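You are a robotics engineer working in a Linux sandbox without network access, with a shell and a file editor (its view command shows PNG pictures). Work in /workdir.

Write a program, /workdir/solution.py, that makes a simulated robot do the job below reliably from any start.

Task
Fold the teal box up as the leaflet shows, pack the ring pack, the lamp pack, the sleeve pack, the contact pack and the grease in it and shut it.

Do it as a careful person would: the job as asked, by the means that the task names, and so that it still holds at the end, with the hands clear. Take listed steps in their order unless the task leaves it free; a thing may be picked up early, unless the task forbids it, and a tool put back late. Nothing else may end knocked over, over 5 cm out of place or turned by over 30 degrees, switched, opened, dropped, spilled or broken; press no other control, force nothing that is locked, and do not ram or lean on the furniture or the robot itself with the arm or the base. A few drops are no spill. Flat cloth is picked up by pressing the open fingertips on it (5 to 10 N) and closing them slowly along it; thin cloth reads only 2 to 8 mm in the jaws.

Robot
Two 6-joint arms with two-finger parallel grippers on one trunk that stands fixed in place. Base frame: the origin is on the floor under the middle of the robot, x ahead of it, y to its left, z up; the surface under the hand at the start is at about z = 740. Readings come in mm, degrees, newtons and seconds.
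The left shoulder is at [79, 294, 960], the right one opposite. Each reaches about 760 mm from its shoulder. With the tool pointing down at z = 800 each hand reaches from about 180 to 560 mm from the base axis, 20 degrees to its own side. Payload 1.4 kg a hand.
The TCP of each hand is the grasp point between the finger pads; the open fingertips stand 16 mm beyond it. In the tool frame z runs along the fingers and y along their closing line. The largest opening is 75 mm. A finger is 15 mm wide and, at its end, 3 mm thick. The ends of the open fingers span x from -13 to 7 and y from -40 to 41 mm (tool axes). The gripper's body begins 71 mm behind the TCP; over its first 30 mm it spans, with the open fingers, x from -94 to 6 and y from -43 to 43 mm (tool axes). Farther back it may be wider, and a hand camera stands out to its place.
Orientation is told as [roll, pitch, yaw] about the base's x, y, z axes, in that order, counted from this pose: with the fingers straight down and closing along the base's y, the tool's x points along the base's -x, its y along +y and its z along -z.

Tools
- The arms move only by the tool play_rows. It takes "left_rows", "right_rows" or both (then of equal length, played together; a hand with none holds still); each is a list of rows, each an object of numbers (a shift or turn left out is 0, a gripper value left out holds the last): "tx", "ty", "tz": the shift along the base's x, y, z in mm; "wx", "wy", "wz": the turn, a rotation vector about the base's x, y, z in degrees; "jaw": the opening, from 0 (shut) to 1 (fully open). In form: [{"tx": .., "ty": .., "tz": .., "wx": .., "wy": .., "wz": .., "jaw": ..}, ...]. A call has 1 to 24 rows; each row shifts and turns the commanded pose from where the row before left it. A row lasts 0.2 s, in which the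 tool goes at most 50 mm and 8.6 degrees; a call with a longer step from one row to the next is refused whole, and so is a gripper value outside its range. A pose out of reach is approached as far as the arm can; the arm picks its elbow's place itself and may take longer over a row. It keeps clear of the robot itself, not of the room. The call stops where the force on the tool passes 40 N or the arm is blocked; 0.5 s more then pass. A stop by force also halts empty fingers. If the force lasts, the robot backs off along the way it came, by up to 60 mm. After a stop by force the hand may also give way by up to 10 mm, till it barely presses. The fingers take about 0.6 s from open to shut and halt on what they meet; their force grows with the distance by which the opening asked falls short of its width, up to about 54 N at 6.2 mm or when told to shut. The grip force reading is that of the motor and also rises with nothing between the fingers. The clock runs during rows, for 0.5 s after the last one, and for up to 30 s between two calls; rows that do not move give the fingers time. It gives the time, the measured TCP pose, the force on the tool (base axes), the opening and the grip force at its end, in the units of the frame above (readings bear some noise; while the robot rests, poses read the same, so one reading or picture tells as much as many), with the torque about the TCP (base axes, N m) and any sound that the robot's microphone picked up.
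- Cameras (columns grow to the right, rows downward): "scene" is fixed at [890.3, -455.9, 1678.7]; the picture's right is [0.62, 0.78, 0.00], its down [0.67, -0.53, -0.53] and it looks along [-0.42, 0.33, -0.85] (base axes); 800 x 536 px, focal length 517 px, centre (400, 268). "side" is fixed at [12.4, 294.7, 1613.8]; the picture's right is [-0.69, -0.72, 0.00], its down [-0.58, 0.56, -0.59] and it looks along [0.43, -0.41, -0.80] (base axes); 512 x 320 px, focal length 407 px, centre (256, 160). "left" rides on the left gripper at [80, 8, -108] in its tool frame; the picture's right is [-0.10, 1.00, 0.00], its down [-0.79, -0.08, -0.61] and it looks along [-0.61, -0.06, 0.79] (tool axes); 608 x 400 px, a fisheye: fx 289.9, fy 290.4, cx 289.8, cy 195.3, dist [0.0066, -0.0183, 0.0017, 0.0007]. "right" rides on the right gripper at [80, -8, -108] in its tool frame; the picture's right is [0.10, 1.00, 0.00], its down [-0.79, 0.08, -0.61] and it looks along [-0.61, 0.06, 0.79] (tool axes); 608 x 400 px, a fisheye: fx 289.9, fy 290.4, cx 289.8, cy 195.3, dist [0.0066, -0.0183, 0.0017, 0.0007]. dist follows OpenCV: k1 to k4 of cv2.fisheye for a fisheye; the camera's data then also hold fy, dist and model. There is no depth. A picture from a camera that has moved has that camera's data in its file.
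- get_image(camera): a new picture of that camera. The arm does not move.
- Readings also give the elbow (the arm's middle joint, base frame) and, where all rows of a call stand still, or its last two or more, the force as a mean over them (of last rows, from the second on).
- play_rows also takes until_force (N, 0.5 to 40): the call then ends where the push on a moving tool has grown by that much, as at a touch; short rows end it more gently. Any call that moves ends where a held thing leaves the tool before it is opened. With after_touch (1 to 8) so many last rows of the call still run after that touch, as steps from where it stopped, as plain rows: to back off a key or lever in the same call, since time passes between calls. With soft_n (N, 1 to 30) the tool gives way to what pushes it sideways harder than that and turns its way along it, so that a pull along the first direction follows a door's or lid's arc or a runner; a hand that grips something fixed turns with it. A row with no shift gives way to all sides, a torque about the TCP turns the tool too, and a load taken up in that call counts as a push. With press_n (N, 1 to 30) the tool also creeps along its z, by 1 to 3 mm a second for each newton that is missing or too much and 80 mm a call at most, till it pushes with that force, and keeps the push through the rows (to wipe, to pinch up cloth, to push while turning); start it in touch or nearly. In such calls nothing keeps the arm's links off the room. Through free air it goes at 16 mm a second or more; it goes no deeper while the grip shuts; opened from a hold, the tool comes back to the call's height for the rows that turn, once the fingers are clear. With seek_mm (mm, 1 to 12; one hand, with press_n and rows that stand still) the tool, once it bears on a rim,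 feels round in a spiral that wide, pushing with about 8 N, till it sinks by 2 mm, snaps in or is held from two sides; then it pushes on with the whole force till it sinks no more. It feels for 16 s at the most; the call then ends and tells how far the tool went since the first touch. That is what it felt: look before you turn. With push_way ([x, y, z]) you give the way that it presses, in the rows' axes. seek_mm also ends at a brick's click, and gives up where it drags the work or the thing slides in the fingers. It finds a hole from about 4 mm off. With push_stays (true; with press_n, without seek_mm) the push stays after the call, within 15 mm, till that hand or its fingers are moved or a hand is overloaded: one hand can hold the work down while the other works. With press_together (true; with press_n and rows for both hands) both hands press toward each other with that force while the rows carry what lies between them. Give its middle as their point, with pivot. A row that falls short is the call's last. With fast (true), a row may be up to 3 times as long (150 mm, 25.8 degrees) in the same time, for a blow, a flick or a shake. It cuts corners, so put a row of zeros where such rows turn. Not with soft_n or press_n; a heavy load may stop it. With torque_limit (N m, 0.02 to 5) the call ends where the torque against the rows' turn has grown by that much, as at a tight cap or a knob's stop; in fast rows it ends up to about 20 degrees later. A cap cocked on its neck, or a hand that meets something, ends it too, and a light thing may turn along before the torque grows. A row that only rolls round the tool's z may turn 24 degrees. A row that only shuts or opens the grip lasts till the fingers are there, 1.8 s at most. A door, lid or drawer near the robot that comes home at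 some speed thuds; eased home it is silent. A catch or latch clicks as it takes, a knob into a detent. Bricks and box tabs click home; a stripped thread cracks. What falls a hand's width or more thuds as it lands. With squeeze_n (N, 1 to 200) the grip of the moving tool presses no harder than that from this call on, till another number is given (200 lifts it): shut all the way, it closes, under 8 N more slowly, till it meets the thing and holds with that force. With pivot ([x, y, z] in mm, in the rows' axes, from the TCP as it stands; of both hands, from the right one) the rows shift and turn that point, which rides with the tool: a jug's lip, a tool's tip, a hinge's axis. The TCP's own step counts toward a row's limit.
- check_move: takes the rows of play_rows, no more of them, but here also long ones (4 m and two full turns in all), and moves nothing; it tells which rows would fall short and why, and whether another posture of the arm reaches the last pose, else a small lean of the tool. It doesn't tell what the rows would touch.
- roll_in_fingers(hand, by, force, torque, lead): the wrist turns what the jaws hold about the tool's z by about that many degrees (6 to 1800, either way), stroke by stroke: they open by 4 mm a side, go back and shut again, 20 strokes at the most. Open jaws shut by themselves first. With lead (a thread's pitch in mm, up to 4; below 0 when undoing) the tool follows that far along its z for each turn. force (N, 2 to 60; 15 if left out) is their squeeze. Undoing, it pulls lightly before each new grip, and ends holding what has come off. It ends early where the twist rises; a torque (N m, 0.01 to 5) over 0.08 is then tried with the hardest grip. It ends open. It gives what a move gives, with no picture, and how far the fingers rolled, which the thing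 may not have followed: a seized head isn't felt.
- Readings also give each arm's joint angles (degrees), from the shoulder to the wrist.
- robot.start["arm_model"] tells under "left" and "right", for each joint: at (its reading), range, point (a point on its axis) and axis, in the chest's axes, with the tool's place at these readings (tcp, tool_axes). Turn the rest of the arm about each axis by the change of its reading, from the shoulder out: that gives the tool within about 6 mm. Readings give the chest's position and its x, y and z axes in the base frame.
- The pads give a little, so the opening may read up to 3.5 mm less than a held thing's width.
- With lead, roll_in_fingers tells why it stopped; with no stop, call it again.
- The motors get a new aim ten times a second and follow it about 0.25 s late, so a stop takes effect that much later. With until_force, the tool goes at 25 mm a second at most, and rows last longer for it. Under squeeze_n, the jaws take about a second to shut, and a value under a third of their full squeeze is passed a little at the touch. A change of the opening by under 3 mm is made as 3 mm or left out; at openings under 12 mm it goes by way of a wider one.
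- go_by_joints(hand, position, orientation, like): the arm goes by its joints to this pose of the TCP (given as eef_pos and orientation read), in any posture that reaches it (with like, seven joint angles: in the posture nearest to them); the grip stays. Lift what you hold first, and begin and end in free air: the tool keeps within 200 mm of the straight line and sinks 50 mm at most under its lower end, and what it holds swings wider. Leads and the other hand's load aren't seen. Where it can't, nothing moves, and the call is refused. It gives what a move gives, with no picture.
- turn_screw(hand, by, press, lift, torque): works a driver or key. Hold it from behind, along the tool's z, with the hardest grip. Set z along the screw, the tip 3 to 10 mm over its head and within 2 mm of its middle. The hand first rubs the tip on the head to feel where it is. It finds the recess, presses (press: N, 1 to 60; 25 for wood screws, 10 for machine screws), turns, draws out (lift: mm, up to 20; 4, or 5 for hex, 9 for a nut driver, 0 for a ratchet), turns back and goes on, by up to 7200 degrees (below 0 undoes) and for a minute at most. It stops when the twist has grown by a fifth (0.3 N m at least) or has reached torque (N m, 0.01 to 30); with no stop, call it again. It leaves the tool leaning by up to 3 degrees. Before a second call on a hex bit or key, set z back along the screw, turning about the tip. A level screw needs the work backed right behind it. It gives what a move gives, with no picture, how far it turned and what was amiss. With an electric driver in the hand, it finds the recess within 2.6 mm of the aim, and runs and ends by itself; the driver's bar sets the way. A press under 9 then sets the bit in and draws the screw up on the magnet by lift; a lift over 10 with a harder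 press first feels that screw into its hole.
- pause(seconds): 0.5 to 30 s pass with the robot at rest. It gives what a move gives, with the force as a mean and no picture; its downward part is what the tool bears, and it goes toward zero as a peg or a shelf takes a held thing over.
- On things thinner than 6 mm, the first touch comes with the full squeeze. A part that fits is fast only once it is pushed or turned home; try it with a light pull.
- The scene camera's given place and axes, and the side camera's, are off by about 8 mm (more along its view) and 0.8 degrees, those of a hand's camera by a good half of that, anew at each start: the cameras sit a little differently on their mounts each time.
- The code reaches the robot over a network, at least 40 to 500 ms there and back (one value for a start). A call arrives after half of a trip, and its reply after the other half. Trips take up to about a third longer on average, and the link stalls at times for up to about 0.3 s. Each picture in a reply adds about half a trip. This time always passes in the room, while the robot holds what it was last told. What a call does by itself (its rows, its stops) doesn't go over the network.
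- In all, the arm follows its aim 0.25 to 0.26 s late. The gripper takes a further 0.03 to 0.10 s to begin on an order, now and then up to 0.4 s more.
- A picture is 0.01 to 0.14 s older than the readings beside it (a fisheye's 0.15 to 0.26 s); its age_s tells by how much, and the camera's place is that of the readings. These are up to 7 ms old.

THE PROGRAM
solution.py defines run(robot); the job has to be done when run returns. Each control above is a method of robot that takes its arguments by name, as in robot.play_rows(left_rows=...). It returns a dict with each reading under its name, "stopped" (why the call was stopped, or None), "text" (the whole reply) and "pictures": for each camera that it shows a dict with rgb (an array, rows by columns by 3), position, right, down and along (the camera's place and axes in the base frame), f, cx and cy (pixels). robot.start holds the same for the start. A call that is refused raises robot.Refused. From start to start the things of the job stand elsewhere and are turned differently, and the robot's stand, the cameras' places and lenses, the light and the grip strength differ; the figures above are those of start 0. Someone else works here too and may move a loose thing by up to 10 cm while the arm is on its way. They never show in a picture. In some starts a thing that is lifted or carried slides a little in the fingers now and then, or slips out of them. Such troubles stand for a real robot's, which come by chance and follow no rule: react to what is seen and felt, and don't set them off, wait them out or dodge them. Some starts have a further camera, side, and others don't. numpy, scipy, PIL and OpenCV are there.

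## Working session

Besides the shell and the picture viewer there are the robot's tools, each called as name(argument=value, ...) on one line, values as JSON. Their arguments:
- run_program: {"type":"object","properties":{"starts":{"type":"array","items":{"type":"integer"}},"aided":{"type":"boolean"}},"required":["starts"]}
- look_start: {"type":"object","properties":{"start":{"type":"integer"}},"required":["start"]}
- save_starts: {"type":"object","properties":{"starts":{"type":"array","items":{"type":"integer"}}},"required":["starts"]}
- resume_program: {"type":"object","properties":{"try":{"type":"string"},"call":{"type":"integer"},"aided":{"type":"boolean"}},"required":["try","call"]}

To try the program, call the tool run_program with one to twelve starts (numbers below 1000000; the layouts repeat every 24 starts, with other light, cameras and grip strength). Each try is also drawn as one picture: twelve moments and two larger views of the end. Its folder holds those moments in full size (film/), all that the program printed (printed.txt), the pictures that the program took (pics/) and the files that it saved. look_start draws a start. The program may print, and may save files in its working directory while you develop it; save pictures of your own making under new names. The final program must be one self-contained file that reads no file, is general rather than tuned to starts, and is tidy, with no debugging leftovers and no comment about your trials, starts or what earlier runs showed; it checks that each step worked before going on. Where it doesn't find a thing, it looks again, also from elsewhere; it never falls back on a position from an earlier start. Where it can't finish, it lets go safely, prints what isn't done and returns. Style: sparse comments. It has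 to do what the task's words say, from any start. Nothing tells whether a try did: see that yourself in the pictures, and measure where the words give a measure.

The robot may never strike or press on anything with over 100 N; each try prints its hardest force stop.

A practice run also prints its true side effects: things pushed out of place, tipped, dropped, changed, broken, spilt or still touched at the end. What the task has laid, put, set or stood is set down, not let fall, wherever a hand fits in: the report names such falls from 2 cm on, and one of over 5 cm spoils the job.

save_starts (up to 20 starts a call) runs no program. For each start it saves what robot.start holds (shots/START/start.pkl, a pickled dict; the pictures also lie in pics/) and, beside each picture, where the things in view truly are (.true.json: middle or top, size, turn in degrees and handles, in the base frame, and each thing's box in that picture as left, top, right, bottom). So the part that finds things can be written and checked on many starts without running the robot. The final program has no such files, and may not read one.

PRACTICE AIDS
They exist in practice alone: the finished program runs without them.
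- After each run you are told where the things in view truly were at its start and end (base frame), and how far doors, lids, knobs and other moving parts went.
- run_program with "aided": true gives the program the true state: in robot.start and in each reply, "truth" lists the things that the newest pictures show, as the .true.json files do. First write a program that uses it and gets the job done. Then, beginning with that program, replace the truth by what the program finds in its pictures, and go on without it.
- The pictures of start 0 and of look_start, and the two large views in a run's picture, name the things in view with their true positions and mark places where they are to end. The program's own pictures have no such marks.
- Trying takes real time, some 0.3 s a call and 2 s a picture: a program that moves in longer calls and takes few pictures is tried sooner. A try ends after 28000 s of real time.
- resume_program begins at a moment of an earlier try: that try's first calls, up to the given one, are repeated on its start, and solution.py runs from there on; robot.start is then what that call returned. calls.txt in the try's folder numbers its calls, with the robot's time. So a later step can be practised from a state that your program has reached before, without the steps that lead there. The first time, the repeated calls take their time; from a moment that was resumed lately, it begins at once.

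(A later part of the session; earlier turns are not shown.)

```bash
cd /workdir && wc -l src/*.py && cat src/f_fold.py
```

```text
  285 src/a_core.py
   76 src/b_model.py
  285 src/c_vision.py
  132 src/d_hands.py
  305 src/e_goods.py
  502 src/f_fold.py
  109 src/g_job.py
 1694 total
# ---------------------------------------------------------------- folding

GRIP_X = 30   # where along the front wall the left hand works


def ear_way(s, splay, ramp, side, ear, jaw=None):
    """The left hand on a front ear, with the blank's front end raised to a ramp."""
    T, S = turn(X, -ramp), turn(Y, -s * side) @ turn(X, -ear)
    p = vec(0, 139, 1.5) + T @ (vec(s * 101.5, -222, 0) + S @ vec(s * 33, -39, 0))
    return Way(p, T @ S @ turn(Z, -s * splay) @ np.array([-s * X, s * Z, Y]).T, jaw, at=TIP)


def side_way(angle, press=0):
    S = turn(Y, 90 - angle)
    return Way(vec(101.5, 35, 1.5) + S @ Z * 28, S @ astride(0, -90, 0, -20), force=-Z * press, at=TIP)


def rolling_way(front, inner, r, roll, pitch, jaw, push):
    """The left hand's inner finger on the inner wall, r from its crease."""
    def along(a):
        return turn(X, -a) @ -Y

    normal = along(front + inner + 90)
    p = vec(GRIP_X, -86.8, 1.5) + along(front) * 52.9 + along(front + min(inner, 90)) * 6.8 + along(front + inner) * r
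    return Way(p - normal * 1.5, astride(270, -90, roll, pitch), jaw, normal * push, finger(-1, jaw))


def hooking_way(front, roll, pitch, jaw):
    """The left hand's outer finger under the front wall."""
    p = vec(GRIP_X, -86.8, 1.5) + turn(X, -front) @ vec(0, -42, -2)
    return Way(p, astride(270, -90, roll, pitch), jaw, turn(X, -front) @ Z * 2.5, finger(1, jaw))


def wall_way(x, pitch, z=26):
    return Way(vec(x, -83.3, z), astride(270, -90, 0, pitch), at=TIP)


def tipped(way, roll, nose):
    """The waypoint, carried along as the tray is tipped on its side's edge and on its front edge."""
    T, O = turn(Y, roll) @ turn(X, nose), vec(103 * np.sign(roll), -88, 0)
    return Way(O + T @ (way.point - O), T @ way.R, way.jaw, way.force, way.at)


def lid_way(back, lid, tilt, along, x, off=5, force=None):
    """The right hand's fingertips on the lid's outside."""
    p = vec(0, 86.4, 1.5) + turn(X, back) @ Y * 52.8 + turn(X, back + lid) @ vec(x, along, -off)
    return Way(p, astride(np.interp(lid, (12, 54), (15, 55)), 90, -tilt, 0), force=force, at=TIP)


class Folder(Goods):
    def __init__(self, robot):
        super().__init__(robot)
        self.doubled = self.tucked = False

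    # -------- the flat blank

    def purchase(self, h, spots, shift, spin):
        """Where a fingertip takes the blank, and the share of the way that it goes before it creeps off the card."""
        def rate(p):
            creep = (turn(Z, spin) @ p + shift - p)[:2] * .33 + 1e-6
            share = min(1, *((np.where(creep > 0, (86, 290), (-86, -186)) - p[:2]) / creep))
            return share - max(self.radial(h, p)[1] - 600, 0) / 60 - np.linalg.norm(p[:2] - spots[0]) / 500, share, p

        return max((rate(vec(*spot, CARD)) for spot in spots), key=lambda rated: rated[0])[1:]

    def bring(self, x, y, yaw, slack=16):
        """Slides the blank under the fingertips of both hands."""
        for attempt in range(8):
            shift, spin = self.offset(x, y, yaw)
            if np.linalg.norm(shift) < slack + attempt and abs(spin) < (slack + attempt) / 3:
                return
            pull, twirl = shift * 1.3 + unit(shift) * 3, spin * 1.55 + np.sign(spin)
            takes = {"left": self.purchase("left", list(itertools.product((70, 35, 0, -35), (-170, -145, -120))), pull, twirl),
                     "right": self.purchase("right", list(itertools.product((-50, 0, 50), (130, 180, 230))), pull, twirl)}
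            share = min(take[0] for take in takes.values())
            n = int((np.linalg.norm(pull) / 24 + abs(twirl) / 6) * share) + 2
            paths = {h: [turn(Z, twirl * k) @ p + pull * k for k in np.linspace(0, share, n + 1)] for h, (_, p) in takes.items()}
            self.rise(*HANDS)
            self.fly(**{h: [Way(P[0] + Z * 90, self.lean(h, P[0]), 0, at=TIP)] for h, P in paths.items()})
            self.go(**{h: landing(P[0]) + [Way(P[0], force=-Z * 9)]
                       + [Way(b, self.lean(h, b), force=unit(b - a) * 5 - Z * 9) for a, b in zip(P, P[1:])]
                       + [Way(force=-Z * 9), Way(), Way(P[-1] + Z * 25), Way(P[-1] + Z * 100)] for h, P in paths.items()})
            self.put(*self.world(shift * share)[:2], self.state[BOX][2] + spin * share)
            self.look("right", 0, 160, 16 + np.linalg.norm(shift) / 6 + abs(spin) / 2)
            self.look("left", 0, -120, 0)
        raise Trouble("the blank could not be slid into place")

    def crack(self, s):
        """One fingertip holds the side down while the other takes its front ear up a little."""
        edge = vec(124 * s, -152.5, -1.5)

        def posture(body, roll, pitch, jaw, press, y):
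            return Way(vec(edge[0], y, 0), astride(270, body, roll, pitch), None, -Z * press, finger(np.sign(body), jaw))

        body, low = self.easiest("right", lambda body, pitch: [posture(body, -8, pitch, 75, 0, -71), posture(body, 15, pitch, 70, 18, -58)],
                                 lambda body, pitch: abs(pitch) * .3 + (body > 0), (90, -90), range(-24, 25, 4))
        top, high = self.easiest("right", lambda top, pitch: [posture(body, top, pitch, 55, 11, -63)],
                                 lambda top, pitch: abs(pitch - low) * .1 + (50 - top) * .4, (50, 42), range(-16, 17, 4))
        inner = np.sign(body)

        def way(roll, span, jaw, press):
            R = astride(270, body, roll, np.interp(roll, (15, top), (low, high)))
            return Way(pin, R, jaw, (Y * .1 - Z) * press, finger(inner, span))

        self.fly(right=[Way(edge + Z * 95, astride(270, body, -8, low), 75, at=finger(-inner, 75))])
        self.go(right=landing(edge) + [Way(edge + Y * k, force=Y * 2 - Z * 2.5) for k in (0, 6, 12)])
        self.urge("right", Way(edge + Y * 10, force=Y * 2 - Z * 2.5), Y, 9, 2, 30)
        pin = self.tip("right", finger(inner, 75)) * [1, 1, 0] + Z * 3
        self.go(right=[way(-4, 75, 75, 6), way(-4, 75, 75, 20)], step=25)
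        self.go(right=[way(-4, 72, 0, 20)] * 5, squeeze_n=8)
        span, roll = self.opening("right"), -4
        if span > 45:
            with contextlib.suppress(Trouble):
                self.go(right=[way(roll := a, np.interp(a, (-4, top), (span, span - 14)), 0, np.interp(a, (15, top), (20, 11)))
                               for a in np.linspace(-4, top, 10)[1:]])
        self.go(right=[way(roll, w, 75, 3) for w in np.linspace(self.opening("right"), 75, 4)[1:]]
                + [Way(pin + Z * 25), Way(pin + Z * 110, way(15, 0, 0, 0).R)], squeeze_n=200)
        self.measure("right", END[s] + " front ear", 15, 12, 90 * s, -70, 8)

    def twist(self, s):
        """The left hand takes the ear by its faces, lifts the blank's front end and turns the side up."""
        ear = END[s] + " front ear"
        place = max(BENCH[0], np.polyval(self.edge, -70) + 170) if s > 0 else BENCH[0], *BENCH[1:]
        self.bring(*place, 8)
        for _ in range(5):
            if self.angles[ear] < 12:
                self.bring(*place, 14)
                self.park("left")
                self.rise("right")
                self.crack(s)
        if self.angles[ear] < 8:
            raise Trouble(f"the {ear} stays flat")
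        self.hold("right", vec(0, 200, 3), 24)
        self.look("left", 60 * s, -110)
        # Left bent inward, the ear would dig into the front wall when the side is laid over.
        flex = 125 if s > 0 else 20
        turns = [(22 * k, 0, 30 * (1 - k)) for k in (.3, .6, 1)] + [
            (22, a, min(abs(a - flex) * .8 - 22, 0)) for a in (*range(5, 126, 15), 125, 105, 85)]
        splay, = self.easiest("left", lambda splay: [ear_way(s, splay, *at) for at in [(0, 0, 30)] + turns[2::2] + turns[11:12]],
                              lambda splay: abs(splay - 4) / 5, range(-8, 21, 4))
        grip = ear_way(s, splay, 0, 0, 30, 34)
        self.fly(left=[Way(grip.point + vec(0, -60, 60), grip.R, 34, at=TIP)])
        self.go(left=[Way(grip.point + vec(0, -58, 22)), Way(grip.point + vec(0, -42, 8))], step=12)
        self.trim("left")
        self.go(left=[Way(grip.point + vec(0, -30, 3)), grip], step=10)
        self.expect(ear, 10, 12)
        self.pinch("left", ear)
        self.go(left=[ear_way(s, splay, *at) for at in turns], step=30)
        rest = ear_way(s, splay, 22, 65, 0)
        self.go(left=[rest] + [Way(jaw=22)] * 3 + [backed(rest, 35, 22), Way(backed(rest, 35, 22).point + Z * 50)])
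        self.expect(ear, 0, 12)
        self.measure("left", END[s] + " side", 60, 25, 60 * s, -60, 8)

    def lay(self, name, along, press, dwell, push=1.0, reach=29):
        """The right hand lays a standing flap right over, so that it springs back to upright."""
        O, out = crease(name)
        O, e = O + Y * along, heading(out)
        start = O + e * 45 + Z * 30
        body, roll, pitch = self.easiest(
            "right", lambda *how: [Way(p, astride(out, *how), at=TIP) for p in (start, start + Z * 60, O - e * 50)],
            lambda body, roll, pitch: (abs(roll + 10) + abs(pitch)) / 10, (90, -90), range(-30, 31, 10), range(-30, 31, 10))
        self.fly(right=[Way(start + Z * 65, astride(out, body, roll, pitch), 0, at=TIP)])
        self.go(right=[Way(start), Way(O + e * 15 + Z * 30)], step=15)
        extra = 0
        for r, z, ahead, down in ((15, 30, 2.5, 1), (reach - 1, 21, 3, 3)):
            goal = O - e * r + Z * z
            extra = self.urge("right", Way(goal, force=-e * ahead * push - Z * down), -e, min(extra, extra * push), 3, 30)
            extra -= 1.5 * max((goal - self.tip("right")) @ e - 1, 0)
        self.go(right=[Way(O - e * (reach + min(extra, extra * k)) + Z * z, force=-e * ahead * push - Z * 5)
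                       for z, k, ahead in ((15, .8, 2.2), (10, .6, 1.4), (6, .4, .7))] + [Way(force=-Z * press)] * dwell, step=6)
        self.go(right=[Way(O + e * x + Z * z) for x, z in ((-20, 25), (10, 38), (35, 50), (35, 100))], step=20)

    def set_side(self, s):
        self.bring(*BENCH)
        self.hold("left", vec(0, -170, 3), 24)
        self.look("right", 60 * s, 40)
        self.lay(END[s] + " side", 0, 10, 8)
        self.expect(END[s] + " front ear", 0, 10)
        self.measure("right", END[s] + " side", 80, 20, 60 * s, 40, 8)

    def sweep(self, h, s, t, first, last):
        """Shut fingertips, low on the ear, swing it round the side's end."""
        O = vec(s * 101.5, t * 83, 16)

        def point(a, off):
            return O + turn(Z, s * t * a) @ vec(s * off, t * 39, 0)

        def slant(a, p):
            toward = 180 + t * 90 + s * t * np.interp(a, (0, 170), (-15, 25))
            return self.easiest(h, lambda body, tilt: [Way(p, tool(body, tilt, body), at=TIP)],
                                lambda body, tilt: abs(body - toward) * .12 + abs(tilt - 40) * .2,
                                range(110 + t * 90, 251 + t * 90, 10), (26, 33, 40, 46))

        start, ends = point(first, 34), (first, 90, last)
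        slants = np.array([slant(first, start), slant(90, point(90, 5)), slant(last, point(last, 5))])
        ways = []
        for a in (*range(first, last - 5, 15), last):
            body, tilt = (np.interp(a, ends, column) for column in slants.T)
            push = unit(point(a, 0) - point(a, 5)) * np.interp(a, (130, 174), (1.5, 3))
            ways.append(Way(point(a, 5), tool(body, tilt, body), force=push))
        self.fly(**{h: [Way(start + Z * 80, ways[0].R, 0, at=TIP)]})
        self.go(**{h: [Way(start + Z * 10), Way(start)] + ways + [Way(force=ways[-1].force)] * 4}, step=20)
        back = [Way(way.point, way.R) for way in ways[-2:0:-2]]
        self.go(**{h: back + [Way(start, ways[0].R), Way(start + Z * 85)]}, step=25)

    def fold_ear(self, s, t):
        h = "right" if t > 0 else "left"
        self.bring(*BENCH)
        if t > 0:
            self.hold("left", vec(0, -170, 3), 24)
        else:
            self.hold("right", vec(0, 62, 3), 24, tool(200, 24, 235))
        name = END[s] + (" back ear" if t > 0 else " front ear")
        # Swept farther, the ear would push its side outward, and it would no longer spring against the front wall.
        self.sweep(h, s, t, 0, 136 if (s, t) == (1, -1) else 112)
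        self.measure(h, name, 65, 30, 60 * s, 110 * t, 6)

    def expect_front(self, *angles, doubt=35):
        for name, angle in zip(("front", "rim", "inner"), angles):
            self.expect(name, angle, doubt)

    def roll_front(self):
        """The right hand keeps the near side upright while the left rolls the front wall over the ears."""
        def rolling(front, inner, r, *rest):
            ahead = max(bent + 4 - inner, 0)
            return rolling_way(front, inner + ahead, r - ahead * .4, *rest)

        self.bring(*BENCH)
        self.rise(*HANDS)
        self.look("right", 40, 40)
        front, bent = self.angles["front"], self.angles["rim"] + self.angles["inner"]
        hooked = bent > 46
        grip, jaw = side_way(80), 40 * hooked
        self.fly(right=[backed(grip, 75, 45)], left=[Way(vec(GRIP_X, -250, 110), astride(270, -90, -56, 0), jaw, at=finger(1, jaw))])
        self.go(right=[grip], left=[Way(vec(GRIP_X, -240, 45))], step=20)
        self.pinch("right", "near side")
        if front < 25:
            O, T = vec(-60, 330, 0), rotvec(unit(vec(-1, -.3, 0)) * 4.5)
            self.go(right=[Way(O + T @ (grip.point - O), T @ grip.R)], step=8)
        self.go(left=[Way(vec(GRIP_X, -215, 12)), Way(vec(GRIP_X, -180, 10))], step=15)
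        # Leaning out, the side holds its ear high enough for the front wall to push it in.
        self.go(right=[grip, side_way(72, 16)], left=[Way(vec(GRIP_X, -178, 20))], step=8)
        self.expect_front(50, 40, 40)
        for end in END.values():
            self.expect(end + " front ear", 78, 9)
        if hooked:
            first = [hooking_way(*row) for row in ((35, -56, 0, 40), (50, -54, -2, 40), (62, -50, -5, 40), (74, -46, -10, 40))]
            then = [hooking_way(*row) for row in ((84, -42, -16, 40), (92, -36, -22, 42), (92, -28, -24, 46), (92, -18, -24, 48))]
        else:
            first = [rolling(front, inner, 33, roll, pitch, 0, 1.5) for front, inner, roll, pitch in (
                (20, 8, -56, 0), (30, 8, -52, 0), (40, 8, -48, 0), (50, 10, -44, -2), (62, 12, -40, -5), (74, 14, -34, -8))]
            then = [rolling(*row) for row in (
                (87, 18, 36, -28, -11, 15, 2), (90, 32, 36, -24, -14, 30, 3), (90, 46, 38, -21, -16, 45, 3.5),
                (90, 60, 40, -18, -20, 54, 4), (90, 75, 42, -15, -24, 56, 5))]
        self.go(left=first, step=15)
        # Leaning in, it would stand in the rim's way.
        self.go(right=[side_way(90, 16)] * 2, step=8)
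        self.go(left=then, step=15)
        self.turn_inner_wall_down(90 if hooked else 74)
        with contextlib.suppress(Trouble):
            self.go(right=[Way(), Way(), Way(jaw=35), Way(), Way(), Way(vec(101, 58, 40), astride(0, -90, 0, -27)),
                           Way(vec(101, 70, 66), astride(-7, -90, 0, -27)), Way(vec(110, 92, 110), astride(-15, -90, 0, -24))], step=25)
        self.park("right")

    def turn_inner_wall_down(self, inner):
        """Goes by how far the finger has sunk. Easing off frees an ear that has got under the wall."""
        def way(inner, push):
            return rolling_way(90, inner, 40, np.interp(inner, (75, 140), (-15, -5)), -24, 15 + 40 * np.sin(np.radians(inner)), push)

        for push in range(5, 14):
            self.go(left=[way(inner + more, push) for more in (7, 14, 21, 28, 28)], step=10)
            if self.tip("left", finger(1, self.opening("left")))[1] < -119:
                raise Trouble("the front wall fell back")
            sunk = 56 - self.tip("left", self.want["left"].at)[2]
            inner = 90 + np.degrees(np.arcsin(np.clip(sunk / 40, -.4, .9)))
            if inner > 110:
                break
            self.go(left=[way(inner - 15, 0), Way()], step=10)
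        else:
            raise Trouble("the inner wall sticks")
        for z in (8, 1, -6, -12, -18):
            self.go(left=[Way(vec(GRIP_X, -78, z), astride(270, -90, -4, -24), 36, -Z * 3, TIP)], step=6)
            if self.tip("left")[2] < 13:
                break
        self.go(left=[Way(vec(GRIP_X, -83, 8), jaw=0, force=-Z * 2)] * 5, squeeze_n=200)

    def press_tabs(self, x, pitch, z):
        """Pinching the double wall lightly, the left hand leans along it till the gripper's rail bears on the rim."""
        self.go(left=[Way(jaw=0)] * 2, squeeze_n=8)
        self.go(left=[wall_way(x + (42 - x) * k, pitch + (20 - pitch) * k, z + (23 - z) * k * k) for k in np.linspace(0, 1, 7)[1:]])
        for press in (18, 28, 35, 41):
            if press < 30 or self.clicks < 2:
                self.go(left=[Way(force=-Z * press, at=vec(-88, 0, -72))] * 5, step=8)
        self.go(left=[Way(force=self.axes.T @ self.want["left"].force)] * 24)
        self.go(left=[Way(at=TIP), Way()] + [Way(jaw=75)] * 4 + [Way(vec(GRIP_X, -83, 110))], step=15, squeeze_n=200)
        self.holding.clear()

    def lock_front(self):
        """The front wall stays up only once it has been doubled; else it springs half open."""
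        upright, self.doubled = self.doubled and self.angles["front"] > 78, False
        if upright:
            self.take_wall()
        else:
            if self.angles["front"] > 65:
                self.expect_front(48, 45, 10, doubt=20)
                self.look("left", 0, -20)
            self.roll_front()
        if not 6 < self.opening("left") < 13:
            raise Trouble("the inner wall is not down")
        self.doubled = True
        self.expect_front(70, 65, 60)
        self.slide(self.grip(), 405, -85, 205)
        self.press_tabs(*((35, -15, 26) if upright else (GRIP_X, -24, 9)))
        doubt = 2 if self.clicks else 35
        self.expect_front(90, 80, 100, doubt=doubt)
        for end, part in itertools.product(END.values(), (" side", " front ear")):
            self.expect(end + part, 90, doubt)
        self.look("left", 0, -60, 12)

    # -------- the tray

    def take_wall(self):
        """The left hand grips the front wall, unless it does already."""
        if self.holding.get("left") != "wall" or self.opening("left") < 3:
            self.look("left", 0, -60)
            grip = wall_way(*self.easiest("left", lambda *how: [wall_way(*how), backed(wall_way(*how), 75, 44)],
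                                          lambda x, pitch: abs(x - 25) / 10 + abs(pitch + 12) / 4, (25, 45), (-12, -20, -27)))
            self.fly(left=[backed(grip, 80, 44)])
            self.go(left=[grip], step=20)
            self.pinch("left", "front wall")
            self.holding["left"] = "wall"
        return self.grip()

    def grip(self):
        return Way(self.local(self.want["left"].point), self.axes.T @ self.want["left"].R, at=TIP)

    def leave_wall(self):
        self.go(left=[Way(jaw=40)] * 3 + [Way(self.tip("left") + Z * 85)])
        del self.holding["left"]

    def slide(self, grip, x, y, yaw):
        shift, spin = self.offset(x, y, yaw)
        n = int(np.linalg.norm(shift) / 25 + abs(spin) / 5) + 2
        ways = [Way(turn(Z, spin * k) @ grip.point + shift * k + Z * 3, turn(Z, spin * k) @ grip.R, at=TIP)
                for k in np.linspace(0, 1, n)[1:]]
        self.go(left=ways + [Way(ways[-1].point - Z * 3)], step=25)
        self.put(x, y, yaw)

    def move_tray(self, x, y, yaw):
        """Slides the tray by its front wall and keeps hold of it."""
        for _ in range(3):
            shift, spin = self.offset(x, y, yaw)
            if np.linalg.norm(shift) < 14 and abs(spin) < 5:
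                break
            grip = self.take_wall()
            self.slide(grip, x, y, yaw)
            if np.linalg.norm(grip.R[:, 2] - wall_way(25, -12).R[:, 2]) > .1:
                self.leave_wall()
            self.look("right", 0, 170, 12)
        return self.take_wall()

    def face_tray(self):
        """Looks at the tray, and slides it back if it has been pushed from where it is packed."""
        self.look("left", 0, -40)
        shift, spin = self.offset(*PACKING)
        if np.linalg.norm(shift) > 40 or abs(spin) > 15:
            self.move_tray(*PACKING)
            self.park("right")
            self.leave_wall()
            self.look("left", 0, -40)

    def bend(self, name, place, first, last, pitch, most):
        """With the tray tipped so that the lid is in the air, the right hand turns one of its flaps up."""
        grip = self.move_tray(*place)
        O, out = crease(name)

        def face(angle, r=22, sag=0):
            u = turn(heading(out - 90), angle) @ heading(out)
            return Way(O + u * r - Z * sag, astride(out, 90, angle - 90, pitch), at=TIP)

        def attitude(k):
            return vec(*first) * (1 - k) + vec(*last) * k

        self.go(left=[tipped(grip, *attitude(0) * k) for k in (.25, .5, .75, 1)], step=20)
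        start = Way(tipped(face(0, 30, 8), *first).point, tipped(face(38), *first).R, at=TIP)
        self.fly(right=[backed(start, 60, 64)])
        self.go(right=[backed(start, 30, 64), start], step=20)
        self.go(right=[Way(jaw=0)] * 2 + [tipped(face(38, sag=8), *first)] * 4, squeeze_n=200)
        self.expect(name, 30, 30)
        if self.opening("right") > 1.2:
            shares, rest = np.linspace(0, 1, (most - 38) // 7 + 1)[1:], .56 * most
            self.go(right=[tipped(face(38 + (most - 38) * k, sag=8 * (1 - k)), *attitude(k)) for k in shares],
                    left=[tipped(grip, *attitude(k)) for k in shares])
            self.go(right=[tipped(face(a), *last) for a in np.linspace(most, rest, 10)[1:]] + [Way(jaw=30)] * 3
                    + [tipped(face(rest, 67), *last)])
            self.go(right=[Way(self.tip("right") + Z * 40)])
            self.go(left=[tipped(grip, *attitude(1) * k) for k in (.6, .3, 0)], step=20)
            self.expect(name, rest, 25)
        else:
            self.go(right=[Way(jaw=50)] * 2 + [backed(start, 70, 50)])
            self.go(left=[tipped(grip, *attitude(0) * k) for k in (.75, .5, .25, 0)], step=20)
            self.park("right")
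            self.leave_wall()
        self.look("right", O[0] * .6, min(O[1], 260), 10)

    def set_back_ears(self):
        """With the sides locked, the back ears can be swept far enough to stay clear of the back wall."""
        self.move_tray(*CREASING)
        self.go(left=[Way(force=-Z * 10)])
        for s in (-1, 1):
            self.sweep("right", s, 1, 45, 174)
            self.expect(END[s] + " back ear", 92, 6)
        self.go(left=[Way()])

    def set_wings(self):
        self.move_tray(*CREASING)
        self.park("right")
        self.leave_wall()
        p = vec(45, 25, 3)
        a = self.radial("left", p)[0]
        tilt, = self.easiest("left", lambda tilt: [Way(p + Z * up, tool(a, tilt, a), at=TIP) for up in (0, 95)],
                             lambda tilt: tilt / 2, range(6, 31, 4))
        self.hold("left", p, 28, tool(a, tilt, a))
        for s in (-1, 1):
            name = END[s] + " wing"
            if self.angles[name] <= 84:
                self.look("right", 0, 240, 6)
                self.lay(name, -5, 9, 12, *((.6, 26) if s < 0 else ()))
                self.expect(name, 85, 25)
        self.park("right")
        self.look("left", 40, 130, 8)

    def slip_under_lid(self, p, grip=None):
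        """The right hand comes down beside the lid and reaches under it. Given a grip, the left tips the tray for that."""
        beside = p + heading(15) * 65
        self.fly(right=[Way(beside + Z * 120, astride(15, 90, -52, 0), 0, at=TIP)])
        if grip:
            self.go(left=[tipped(grip, 0, nose) for nose in (4, 8, 12, 16, 19)], step=15)
        self.go(right=[Way(beside + Z * 8), Way(p)], step=20)

    def raise_back(self):
        grip, p = self.move_tray(*PACKING), vec(62, 220, 16)
        self.slip_under_lid(p, grip)
        self.go(left=[tipped(grip, 0, nose) for nose in (14, 8, 4, 0)] + [Way(force=-Z * 6)], right=[Way(p + Z * 25)], step=10)
        self.expect("back", 35, 25)
        self.expect("lid", 3, 8)
        self.go(right=[lid_way(back, back / 7, 52, 75, 55) for back in (25, 40, 55, 70, 82)]
                + [lid_way(90, 20, 52, 75, 55, force=-Y * 1.5)] + [Way(force=-Y * 1.5)] * 16, step=20)
        self.go(right=[lid_way(back, lid, 52, 100, 55, 22) for back, lid in ((75, 10), (55, 5), (42, 0))] + [Way(vec(150, 270, 150))],
                left=[Way()], step=20)
        self.park("right")
        self.leave_wall()
        self.look("left", 0, 20, 14)

    def shut(self):
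        """The left hand stops the tray, then tucks the flap in while the right brings the lid down."""
        self.tucked = False
        self.face_tray()
        nail = vec(-6, 0, 16)
        self.fly(left=[Way(vec(10, -125, 120), tool(90, 52, 90), 70, at=nail)])
        self.go(left=[Way(vec(10, -110, 46)), Way(vec(10, -88, 46))], step=15)
        self.slip_under_lid(vec(62, 230, 25))
        self.expect("back", 60, 30)
        self.expect("lid", 50, 35)
        self.go(right=[lid_way(back, back / 7, 52, along, x)
                       for back, along, x in ((28, 100, 55), (42, 105, 55), (56, 115, 45), (70, 125, 35))], step=20)
        self.go(right=[lid_way(82, 12, 50, 130, 25), lid_way(88, 24, 46, 130, 15)], left=[Way(force=Y)], step=20)
        self.go(right=[lid_way(88, 36, 42, 125, 12, 3), lid_way(88, 48, 38, 115, 12, 3)], step=15)
        self.go(left=[Way(vec(10, -130, 50)), Way(vec(10, -125, 75), tool(90, 40, 90))], step=20)
        self.tucked = self.tuck(63, -64) or any(self.tuck(*how, True) for how in ((60, -57), (56, -50), (63, -50), (58, -64)))
        if self.tucked:
            self.go(right=[Way(force=-Z * 12)] * 20, step=10)
            self.go(right=[Way(), Way(self.tip("right") + Z * 10), Way(self.tip("right") + Z * 110)], step=15)
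        else:
            self.go(right=[lid_way(*row) for row in ((90, 66, 34, 95, 12, 10), (88, 48, 38, 115, 12, 12), (80, 36, 46, 130, 15, 16),
                                                     (60, 28, 52, 115, 45, 22), (35, 20, 52, 100, 55, 30))]
                    + [Way(vec(150, 270, 150))], step=20)
        self.park("right")
        for name, angle in (("back", 35), ("lid", 30), ("flap", 65)):
            self.expect(name, *((90, 15) if self.tucked else (angle, 25)))
        self.look("left", 0, 0, 14)

    def tuck(self, lid, reach, from_above=False):
        """With the lid at that angle, the left hand pushes the flap in. A flap left outside keeps the lid from going down."""
        self.go(right=[lid_way(90, 56, 36, 105, 12, 2, -Z)], step=10)
        if from_above:
            self.go(left=[Way(vec(10, -135, 142))], step=20)
        extra = self.urge("right", lid_way(90, lid, 34, 95, 12, 2, -Z * 1.5), -Z, 0, 2)
        self.go(left=[Way(vec(10, -100, 130)), Way(vec(10, -96, 96))] * from_above + [Way(vec(10, -90, 76))], step=10)
        self.urge("left", Way(vec(10, reach, 76), force=Y * 2), Y, 0, 2)
        self.urge("right", lid_way(90, 79, 32, 95, 12, 2, -Z * 2.5), -Z, extra, 2, 14)
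        self.go(left=[Way(vec(10, -100, 80)), Way(vec(10, -140, 100))], step=15)
        self.go(right=[lid_way(90, 90, 30, 95, 12, 1.5, -Z * 5)], step=8)
        return self.tip("right")[2] < 59

    def is_shut(self):
        """The lid went all the way down, it still lies there, and none of the goods shows."""
        if not self.tucked or self.angles["back"] + self.angles["lid"] < 166:
            return False
        self.fly(left=self.above("left", vec(0, 0, 0)))
        view = self.view("left")
        return not any(self.in_tray(x, y) for name in GOODS for _, x, y, _ in view.spot(name, self.camera(view), TABLE + CARD))
```

```bash
cd /workdir && cat src/g_job.py && cat dev/ed.py && cat dev/build.py
```

```text
# ---------------------------------------------------------------- the job

class Job(Folder):
    def let_go(self):
        """Opens whatever grips, draws the hands back along their fingers and takes them away."""
        self.holding.clear()
        for h in HANDS:
            with contextlib.suppress(Trouble):
                self.relax(h)
                self.go(**{h: [Way(), Way()]}, step=15)
                self.relax(h)
                jaw = 75 if self.opening(h) > 1 else 14
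                clear = backed(Way(self.tip(h), self.axes.T @ self.want[h].R, at=TIP), 35, jaw)
                away = [clear, Way(clear.point + Z * max(110 - clear.point[2], 0))] if self.tip(h)[2] < 110 else []
                self.go(**{h: [Way(jaw=jaw)] * 4 + away}, step=20, squeeze_n=200)
        for h in HANDS:
            with contextlib.suppress(Trouble, self.robot.Refused):
                self.park(h)
                self.restate(h)

    def persist(self, what, step, done=None, tries=3):
        """Repeats a step till it shows as done. Without a check, getting through it is enough."""
        self.doing = what
        for _ in range(tries):
            try:
                step()
                if done is None or done():
                    return
            except Trouble as trouble:
                print(f"{what}: {trouble}")
                self.let_go()
                for h, moved in zip(HANDS if self.clicks else HANDS[::-1], (20, 0)):
                    self.look(h, 0, 140 if h == "right" else -20, moved)
                    self.park(h)
                if done and done():
                    return
        raise Trouble("it failed every time")

    def stands(self, name, least):
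        return lambda: self.angles[name] > least

    def fold_tray(self):
        for s in END:
            self.persist(f"raising the {END[s]} side", lambda: self.twist(s), self.stands(END[s] + " side", 42), 4)
        for s in END:
            self.persist(f"creasing the {END[s]} side", lambda: self.set_side(s), self.stands(END[s] + " side", 67 - 3 * s))
        for t, ear in ((1, " back ear"), (-1, " front ear")):
            for s in (-1, 1):
                self.persist(f"folding the {END[s]}{ear}", lambda: self.fold_ear(s, t), self.stands(END[s] + ear, 35))
        self.persist("rolling the front wall over", self.lock_front, lambda: self.clicks > 0, 5)

    def fold_lid(self):
        for name, *how in (("near wing", (421, -135, 193), (-19, 12), (11, 1), 0, 125),
                           ("flap", (437, -31, 164), (0, 20), (0, 2), 3, 134),
                           ("far wing", (460, -43, 141), (45, 0), (2, 7), 14, 135)):
            self.persist(f"bending the {name}", lambda: self.bend(name, *how), self.stands(name, 48), 4)
        self.persist("creasing the back ears", self.set_back_ears)
        self.persist("creasing the wings", self.set_wings, lambda: min(self.angles["near wing"], self.angles["far wing"]) > 84, 5)
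        self.persist("raising the back wall", self.raise_back, self.stands("back", 15))

    def pack(self, name):
        """What has slipped from the fingers and fallen into the tray is taken up again and set in its place."""
        for _ in range(12):
            self.face_tray()
            if self.best_grip(name, PACKING_LEAN):
                if self.take_up(name, PACKING_LEAN) and self.set_in(name):
                    return
            elif self.packed(name):
                return
            elif self.can_fetch(name) and not self.best_grip(name, ANY_LEAN):
                self.fetch(name)
            else:
                self.set_aside(name, region(oblong(self.state[BOX], -125, -115, 125, 380)))
        raise Trouble(f"the {name} could not be packed")

    def set_in(self, name):
        slot = vec(*GOODS[name][4], CARD)

        def ways(pitch):
            return [Way(slot + Z * up, tool(90, pitch, 90), at=TIP) for up in (5, 80)]

        lean = np.degrees(np.arccos(-self.want["left"].R[2, 2]))
        pitch, = self.easiest("left", ways, lambda pitch: abs(pitch - lean) / 7, (7, 14, 21))
        set_down = self.carry_to(name, self.world(slot), self.axes @ tool(90, pitch, 90), 78)
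        self.fly(left=[Way(jaw=75)] + self.above("left", slot * [1, .5, 1] + Y * 18))
        if not self.find(name, [self.view("left")], TABLE + CARD, 7):
            self.hunt(name)
        return set_down and self.packed(name)

    def work(self):
        self.doing = "finding the things"
        self.survey()
        self.persist("clearing the table", self.clear_bench, tries=5)
        self.fold_tray()
        self.fold_lid()
        for name in GOODS:
            self.persist(f"packing the {name}", lambda: self.pack(name), lambda: self.packed(name))
        self.persist("shutting the lid", self.shut, self.is_shut, 4)
        self.park(*HANDS)


def run(robot):
    job = Job(robot)
    try:
        job.work()
    except Exception as trouble:
        with contextlib.suppress(robot.Refused):
            job.let_go()
        print(f"Not done: {job.doing} ({trouble}), and all that comes after it.")
def sub(p,*pairs):
    p='/workdir/src/'+p; s=open(p).read()
    for a,b in pairs:
        assert s.count(a)==1,(p,a,s.count(a)); s=s.replace(a,b)
    open(p,'w').write(s)
"""dev: exec the src parts into one namespace and add logging"""
import glob,os,re,sys,pickle,time,inspect
def source(parts=None):
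    return '\n\n'.join(open(f).read() for f in sorted(glob.glob('/workdir/src/[a-z]_*.py')) if parts is None or os.path.basename(f)[0] in parts)
TN={'right front ear':('RFe','near front ear'),'left front ear':('LFe','far front ear'),'right back ear':('RBe','near back ear'),'left back ear':('LBe','far back ear'),'right side':('R','near side'),'left side':('L','far side'),'front wall':('F','front'),'wall top':('T','rim'),'inner wall':('I','inner'),'back wall':('B','back'),'lid':('Lid','lid'),'right lid wing':('Rw','near wing'),'left lid wing':('Lw','far wing'),'lid flap':('Flap','flap')}
SH={v[1]:v[0] for v in TN.values()}
SKIP=('play','go','fly','call','urge','shut_jaws','pinch','view','<lambda>','<genexpr>','<listcomp>')
def logged(Base,ns,HELP=False,RESUME=None,UNTIL=None,LIMIT=150,FAULTS={}):
    import numpy as np
    np.set_printoptions(precision=1,suppress=True,linewidth=200)
    wrap=ns['wrap']; BOX=ns['BOX']
    class G(Base):
        def __init__(s,robot):
            sys.stdout=open('out.txt','w',buffering=1); s.no=int(re.search(r'start(\d+)',os.getcwd()).group(1)); s.T={}; s.n=0; s.pics=[]; s.seen=[]; s.states={}; s.old={}; s.stepno=0; s.t0=time.time(); s.npic=0; s.skip=0
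            if RESUME:
                run,s.skip=RESUME; s.robot=robot
                d=pickle.loads(pickle.load(open(glob.glob(f'/workdir/runs/{run}_*/states.pkl')[0] if len(run)==3 else f'/workdir/runs/{run}/states.pkl','rb'))[s.skip])
                s.want={h:ns['Way']() for h in ns['HANDS']}; s.arms={h:ns['Arm'](h) for h in ns['HANDS']}
                for h,w in d.pop('want').items(): s.want[h].__dict__.update(w)
                for h,m in d.pop('arms').items(): s.arms[h].__dict__.update(m)
                s.__dict__.update(d); s.stepno=0
            else: super().__init__(robot)
        def survey(s):
            if not s.skip:
                super().survey()
                print('edge',s.edge,'goods',{n[:2]:s.gerr(n) for n in s.goods}); pickle.dump((s.bare,s.tall,s.goods,s.edge),open('map.pkl','wb')); s.save()
        def gerr(s,n):
            if n not in s.T: return s.goods[n].round()
            t=s.T[n]; return np.r_[s.goods[n][:2]-t['centre'][:2],wrap(2*(s.goods[n][2]-t['yaw']))/2*(n!='grease')].round().astype(int)
        def find(s,name,views,*a,**k):
            r=super().find(name,views,*a,**k)
            if len(views)==1: print('  find',name,(s.goods[name].round(),s.gerr(name)) if r else 'NONE')
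            return r
        def persist(s,what,*a,**k):
            s.stepno+=1
            if s.stepno<s.skip: return
            s.states[s.stepno]=pickle.dumps(dict({k:v for k,v in s.__dict__.items() if k not in('robot','pics','states','read','want','arms','skip','t0','npic')},want={h:w.__dict__ for h,w in s.want.items()},arms={h:m.__dict__ for h,m in s.arms.items()},read={k:v for k,v in s.read.items() if k!='pictures'}))
            s.save()
            if UNTIL and (s.stepno>=UNTIL if isinstance(UNTIL,int) else UNTIL in what) or os.path.exists('stop'): raise StopIteration
            print(f"== {s.stepno} {what} after #{s.n} real {(time.time()-s.t0)/60:.0f}")
            return super().persist(what,*a,**k)
        def fault(s,name):
            f=s.__dict__.setdefault('faults',list(FAULTS.get(s.no,())))
            if name in f: f.remove(name); print('FAULT',name); return True
        def roll_front(s):
            super().roll_front()
            if s.fault('spring'): raise ns['Trouble']('injected')
        def go(s,*a,**k):
            f=sys._getframe(1).f_code.co_name
            if f=='turn_inner_wall_down' and (s.fault('mid') or k['left'][0].jaw==36 and s.fault('late') or k['left'][0].jaw==0 and s.fault('low')): raise ns['Trouble']('injected')
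            if f=='roll_front' and len(k.get('right',()))==2 and k['right'][0] is k['right'][1] and s.fault('early'): raise ns['Trouble']('injected')
            return super().go(*a,**k)
        def pack(s,name):
            if name=='contact pack' and s.fault('shove'): s.move_tray(425,-95,180); s.park('right'); s.leave_wall()
            return super().pack(name)
        def urge(s,h,way,u,*a):
            if h=='left' and 'shut' in s.doing and s.fault('tuck'): return
            return super().urge(h,way,u,*a)
        def shut_jaws(s,h,force=200):
            r=super().shut_jaws(h,force)
            if force==20 and s.fault('miss '+s.doing.split()[0]): return 0
            return r
        def trim(s,h):
            if 'packing' in s.doing and sys._getframe(1).f_code.co_name=='carry_to' and s.fault('carry'): raise ns['Trouble']('injected')
            return super().trim(h)
        def take(s,r):
            if 'truth' in r: s.seen=[t['name'] for t in r['truth']]
            for t in r.get('truth',[]): s.T[t['name']]=t
            return super().take(r)
        def true_angles(s): return {TN[n[9:]][1]:t['now'] for n,t in s.T.items() if n[9:] in TN and 'now' in t and n in s.seen}
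        def fit(s,view,rough=False):
            pre=pickle.dumps((s.state,s.cov,s.angles,s.doubt)); s.quality=(0,0)
            ok=super().fit(view,rough); b=s.T.get('teal box'); A=s.true_angles()
            s.pics.append(dict(pic={k:v for k,v in view.picture.items() if k!='rgb'},png=ns['cv2'].imencode('.png',view.picture['rgb'])[1],hand=view.hand,q=getattr(view,'q',None),pre=pre,rough=rough,n=s.n,box=b and (*b['centre'][:2],b['yaw']),A=A,T={n:s.T[n] for n in ns['GOODS'] if n in s.T}))
            o=f"  fit {view.hand} {'ok' if ok else 'BAD'} {s.quality[0]}/{s.quality[1]}"
            if b:
                e=np.r_[s.state[BOX][:2]-b['centre'][:2],wrap(s.state[32]-b['yaw'])]; bad={n:a for n,a in A.items() if abs(s.angles[n]-a)>7}
                o+=f" e{e} "+' '.join(f"{SH[n]}:{s.angles[n]:.0f}/{a:.0f}" for n,a in bad.items())
                if HELP and s.stepno:
                    if not ok or np.hypot(*e[:2])>12 or abs(e[2])>3:
                        o+=' HELPED'; s.state,s.cov,_,_=pickle.loads(pre); s.cov[30:,:]=0; s.cov[:,30:]=0; s.cov[BOX,BOX]=np.diag([9,9,1.]); s.put(*b['centre'][:2],b['yaw']); ok=True
                        for h,m in s.arms.items(): m.errors=s.state[ns['SLOT'][h]].copy()
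                    s.angles.update(bad)
            else: o+=f" {s.state[BOX]} "+' '.join(f"{SH[n]}:{a:.0f}" for n,a in s.angles.items() if n!='base' and abs(a-s.old.get(n,0))>5); s.old.update(s.angles)
            print(re.sub(r' +',' ',o).replace('[ ','[')); return ok
        def call(s,name,**a):
            if os.path.exists('halt') or time.time()-s.t0>LIMIT*60: raise StopIteration
            r=super().call(name,**a); s.n+=1
            if name=='get_image': return r
            r['text']=re.sub(r'stops so far.*','',r['text'])
            ex=[l[:110] for l in r['text'].split('\n') if l and not re.match(r'(time|left_|right_|chest|left joints|right joints|stopped|taken)',l)]
            hs=[h for h in s.arms if h+'_rows' in a]
            f=sys._getframe(1)
            while f.f_code.co_name in SKIP: f=f.f_back
            o=f"#{s.n} {f.f_code.co_name} t={s.read['time']:.0f} {'STOP '+r['stopped'][:70] if r.get('stopped') else ''} {ex or ''}"
            for h in hs:
                w=s.want[h]; t=s.tip(h,w.at); o+=f" {h[0]}{t.round().astype(int)} e{(t-s.local(w.point)).round().astype(int)} F{(s.read[h+'_ft_force']@s.axes).round().astype(int)} o{s.read[h+'_opening']:.0f}/{s.read[h+'_finger_force']:.0f}"
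            b=s.T.get('teal box')
            if b:
                d=f"{b['centre'][0]:.0f},{b['centre'][1]:.0f},{b['yaw']%360:.0f}"+(f" t{b['tilt']} z{b['centre'][2]:.0f}" if b['tilt'] or b['centre'][2]>742 else '')
                o+=' | '+(d if d!=s.old.get('box') else '')+' '; s.old['box']=d
                now={SH[n]:round(v) for n,v in s.true_angles().items()}
                now.update({n[:2]:'{:.0f},{:.0f},{:.0f}'.format(*s.T[n]['centre'])+(f"t{s.T[n]['tilt']}" if s.T[n]['tilt'] else '') for n in ns['GOODS'] if n in s.T})
                o+=' '.join(f"{k}={v}" for k,v in now.items() if v!=s.old.get(k,0)); s.old.update(now)
            print(re.sub(r' +',' ',o).replace('[ ','['),flush=True)
            return r
        def save(s): pickle.dump(s.pics,open('pics.pkl','wb')); pickle.dump(s.states,open('states.pkl','wb'))
        def work(s):
            try: super().work(); print('DONE real',(time.time()-s.t0)/60)
            except StopIteration: print('HALTED')
            except ns['Trouble']: raise
            except Exception: import traceback; traceback.print_exc(file=sys.stdout)
            finally: s.save()
    return G
def make(**k):
    """writes a dev solution.py: frozen source + logging"""
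    open('/workdir/solution.py','w').write(source().replace("        if matched.sum() < 25","        self.quality = matched.sum(), against.sum()\n        if matched.sum() < 25")+f"\n\nimport sys; sys.path.insert(0,'/workdir/dev'); import build; Job=build.logged(Job,globals(),**{k!r})\n")
if __name__=='__main__':
    if sys.argv[1:]==['final']: open('/workdir/solution.py','w').write(source())
    else: make(**eval('dict('+','.join(sys.argv[1:])+')'))
```

```bash
cd /workdir && grep -n "bending the near wing" -A22 runs/090_start444/out.txt | cut -c1-220 | head -60; grep -n "creasing the wings" -A40 runs/090_start444/out.txt | cut -c1-220 | head -70; cat dev/wingstat.py
```

```text
196:== 11 bending the near wing after #181 real 20
197-#182 look t=360 l[24 -128 172] e[2 0 -3] F[-1 1 0] o75/0 | 
198- fit left ok 183/0 e[-5.3 -2.8 -0.4] 
199-#184 take_wall t=363 l[42 -82 104] e[0 2 0] F[1 -8 -1] o44/0 | 
200-#185 take_wall t=364 l[26 -83 28] e[1 1 2] F[0 3 2] o44/0 | B=-1
201-#186 take_wall t=366 l[26 -83 26] e[1 0 0] F[0 -1 0] o9/54 | 399,-86,205 I=98 B=0
202-#187 slide t=368 l[3 -34 28] e[0 1 2] F[-1 1 2] o9/54 | 428,-132,193 t1 z743 I=99
203-#188 look t=370 r[67 151 176] e[-3 -3 1] F[-3 1 2] o35/0 | 
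204- fit right ok 228/0 e[-4.3 -2.1 -0.2] 
205-#190 bend t=372 l[9 -89 65] e[-3 -1 -3] F[-6 8 0] o9/54 | 441,-125,194 t21 z788 
206-#191 bend t=374 r[128 225 182] e[0 -2 -1] F[-2 1 2] o64/0 | 
207-#192 bend t=376 r[94 234 137] e[0 0 4] F[1 0 3] o64/0 | Lid=4
208-#193 bend t=378 r[83 232 140] e[5 0 -2] F[2 -1 -1] o3/54 | 447,-121,195 t21 z788 Rw=12
209-#194 bend t=381 l[30 -85 40] e[-5 -2 0] F[-1 0 1] o9/54 r[89 238 43] e[-1 -1 15] F[8 -4 7] o3/54 | 432,-126,194 t10 z760 Rw=96 Lid=1
210-#195 bend t=385 r[130 239 63] e[-3 0 -3] F[-2 3 -2] o30/0 | 431,-127,194 t11 z761 Rw=47 Lid=4
211-#196 bend t=386 r[129 236 100] e[-2 -3 -3] F[1 -2 -2] o30/0 | 
212-#197 bend t=387 l[29 -81 28] e[0 2 2] F[4 -9 1] o9/54 | 428,-134,193 t1 z743 
213-#198 look t=390 r[123 208 172] e[0 -1 -3] F[6 -1 -3] o30/0 | 
214- fit right ok 253/1 e[-4.8 -2.9 0.3] RBe:57/66
215-== 12 bending the flap after #199 real 22
216-#200 slide t=393 l[-58 -184 24] e[-1 4 -2] F[-2 3 1] o9/54 | 443,-31,164 
217-#201 look t=395 r[28 187 176] e[-2 -3 1] F[1 1 -1] o30/0 | 
218- fit right ok 216/1 e[-1.4 -0.7 -0.3] RBe:40/66
255:== 15 creasing the wings after #236 real 29
256-#237 park t=465 r[193 348 189] e[0 -2 -1] F[4 -2 -3] o0/42 | 445,-43,188 
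257-#238 leave_wall t=467 l[28 -85 107] e[-2 0 -4] F[-5 5 0] o40/0 | I=98
258-#239 hold t=469 l[44 26 99] e[-1 1 1] F[6 -9 -2] o0/41 | 
259-#240 hold t=472 l[46 25 1] e[1 0 -2] F[1 -3 19] o0/41 | 
260-#241 look t=474 r[75 232 181] e[4 -1 6] F[0 0 0] o0/42 | 
261- fit right ok 253/0 e[-2.8 -2.3 -0.2] T:73/81
262-#243 lay t=478 r[-142 234 102] e[1 -1 5] F[-3 0 1] o0/42 | 
263-#244 lay t=480 r[-116 235 33] e[-4 0 1] F[-6 0 0] o0/42 | Lw=82
264-#245 lay t=481 r[-85 234 29] e[-3 -1 -3] F[-6 1 0] o0/42 | Lw=121
265-#246 lay t=482 r[-83 235 31] e[-5 0 -1] F[-8 1 -3] o0/42 | 
266-#247 lay t=484 r[-75 235 23] e[-5 0 1] F[-6 -1 3] o0/41 | Lw=138
267-#248 lay t=484 r[-73 235 22] e[-7 0 0] F[-6 1 1] o0/42 | Lw=142
268-#249 lay t=489 r[-66 234 5] e[3 -1 -3] F[-1 2 7] o0/42 | Lw=172
269-#250 lay t=492 r[-130 234 96] e[2 -1 -6] F[8 0 -2] o0/41 | Lw=98
270-#251 look t=495 r[71 233 172] e[0 0 -3] F[-2 -1 0] o0/42 | 
271- fit right ok 257/0 e[-2.5 -2.9 -0.4] T:72/81
272-#253 lay t=498 r[145 234 96] e[3 -1 -1] F[4 -1 0] o0/42 | 
273-#254 lay t=500 r[129 235 30] e[17 0 -1] F[5 1 3] o0/42 | Rw=43
274-#255 lay t=502 r[95 238 32] e[13 3 1] F[3 3 5] o0/41 | 446,-33,195 Rw=48 LBe=93
275-#256 lay t=503 r[80 239 32] e[12 4 0] F[11 1 5] o0/42 | 446,-29,198 Rw=51
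276-#257 lay t=504 r[63 240 23] e[6 5 1] F[10 0 7] o0/41 | 445,-25,202 Rw=53
277-#258 lay t=510 r[75 237 0] e[9 2 -8] F[0 0 4] o0/42 | Rw=47
278-#259 lay t=512 r[137 234 98] e[5 -1 -3] F[-1 0 -2] o0/42 | 
279-#260 park t=515 r[195 350 188] e[4 -2 -2] F[3 -2 -2] o0/41 | 
280-#261 rise t=517 l[36 19 103] e[-3 -2 -7] F[5 -7 -2] o0/41 | 
281-#262 look t=518 l[92 38 175] e[-1 1 0] F[0 2 0] o0/41 | 
282- fit left ok 156/2 e[-5.4 -4. -0.2] T:72/81
283-#264 look t=521 l[34 -116 172] e[-3 5 -3] F[-1 2 0] o0/42 | 
284- fit left ok 225/0 e[-4.7 -2.8 -0.5] T:72/81
285-#266 take_wall t=523 l[40 -82 105] e[-1 2 1] F[2 -5 -1] o44/0 | 
286-#267 take_wall t=525 l[25 -80 29] e[0 3 3] F[1 0 1] o44/0 | 
287-#268 take_wall t=526 l[25 -82 27] e[0 2 1] F[0 -1 0] o9/54 | 445,-26,202 I=100 T=80
288-#269 slide t=528 l[9 -73 28] e[-1 2 2] F[1 -1 0] o9/54 | 448,-39,189 t1 z743 
289-#270 look t=530 r[76 176 176] e[4 0 1] F[-2 0 1] o0/42 | 447,-39,189 t0 z743 
290- fit right ok 277/0 e[-3.5 -2.1 -0.8] T:71/80
291-#272 park t=532 r[196 356 187] e[-1 2 -3] F[-4 3 1] o0/42 | 
292-#273 leave_wall t=534 l[27 -80 109] e[-1 3 -4] F[3 -4 -2] o40/0 | 447,-39,188 I=99
293-#274 hold t=537 l[42 26 100] e[-3 1 2] F[-4 4 0] o0/42 | 
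294-#275 hold t=540 l[46 27 0] e[1 2 -3] F[-2 2 21] o0/42 | 
295-#276 look t=542 r[77 233 173] e[6 0 -2] F[2 1 0] o0/42 | 
--
384:Not done: creasing the wings (it failed every time), and all that comes after it.
import glob,re,sys
for f in sorted(sum((glob.glob(f'/workdir/runs/{p}*/out.txt') for p in sys.argv[1:]),[])):
    t=open(f).read()
    if '== 16' not in t and '444' not in f: continue
    pre,post=t.split('== 15'); post=post.split('== 16')[0]
    b=pre.split('== 11')[1].split('== 12')[0]
    print(f[14:26],'bend',' '.join(re.findall(r'Rw=(\d+)',b)),'|',' '.join(re.findall(r'Rw=(\d+)',pre.split('== 12')[1])),'| lay',' '.join(re.findall(r'Rw=(\d+)',post)[:9]),'z',re.findall(r'lay t=\d+ r\[1[0-3]\d \d+ ([123]\d)\]',post)[:1],'| Lw',re.findall(r'Lw=(\d+)',pre)[-1:],' '.join(re.findall(r'Lw=(\d+)',post)[:3]))
```

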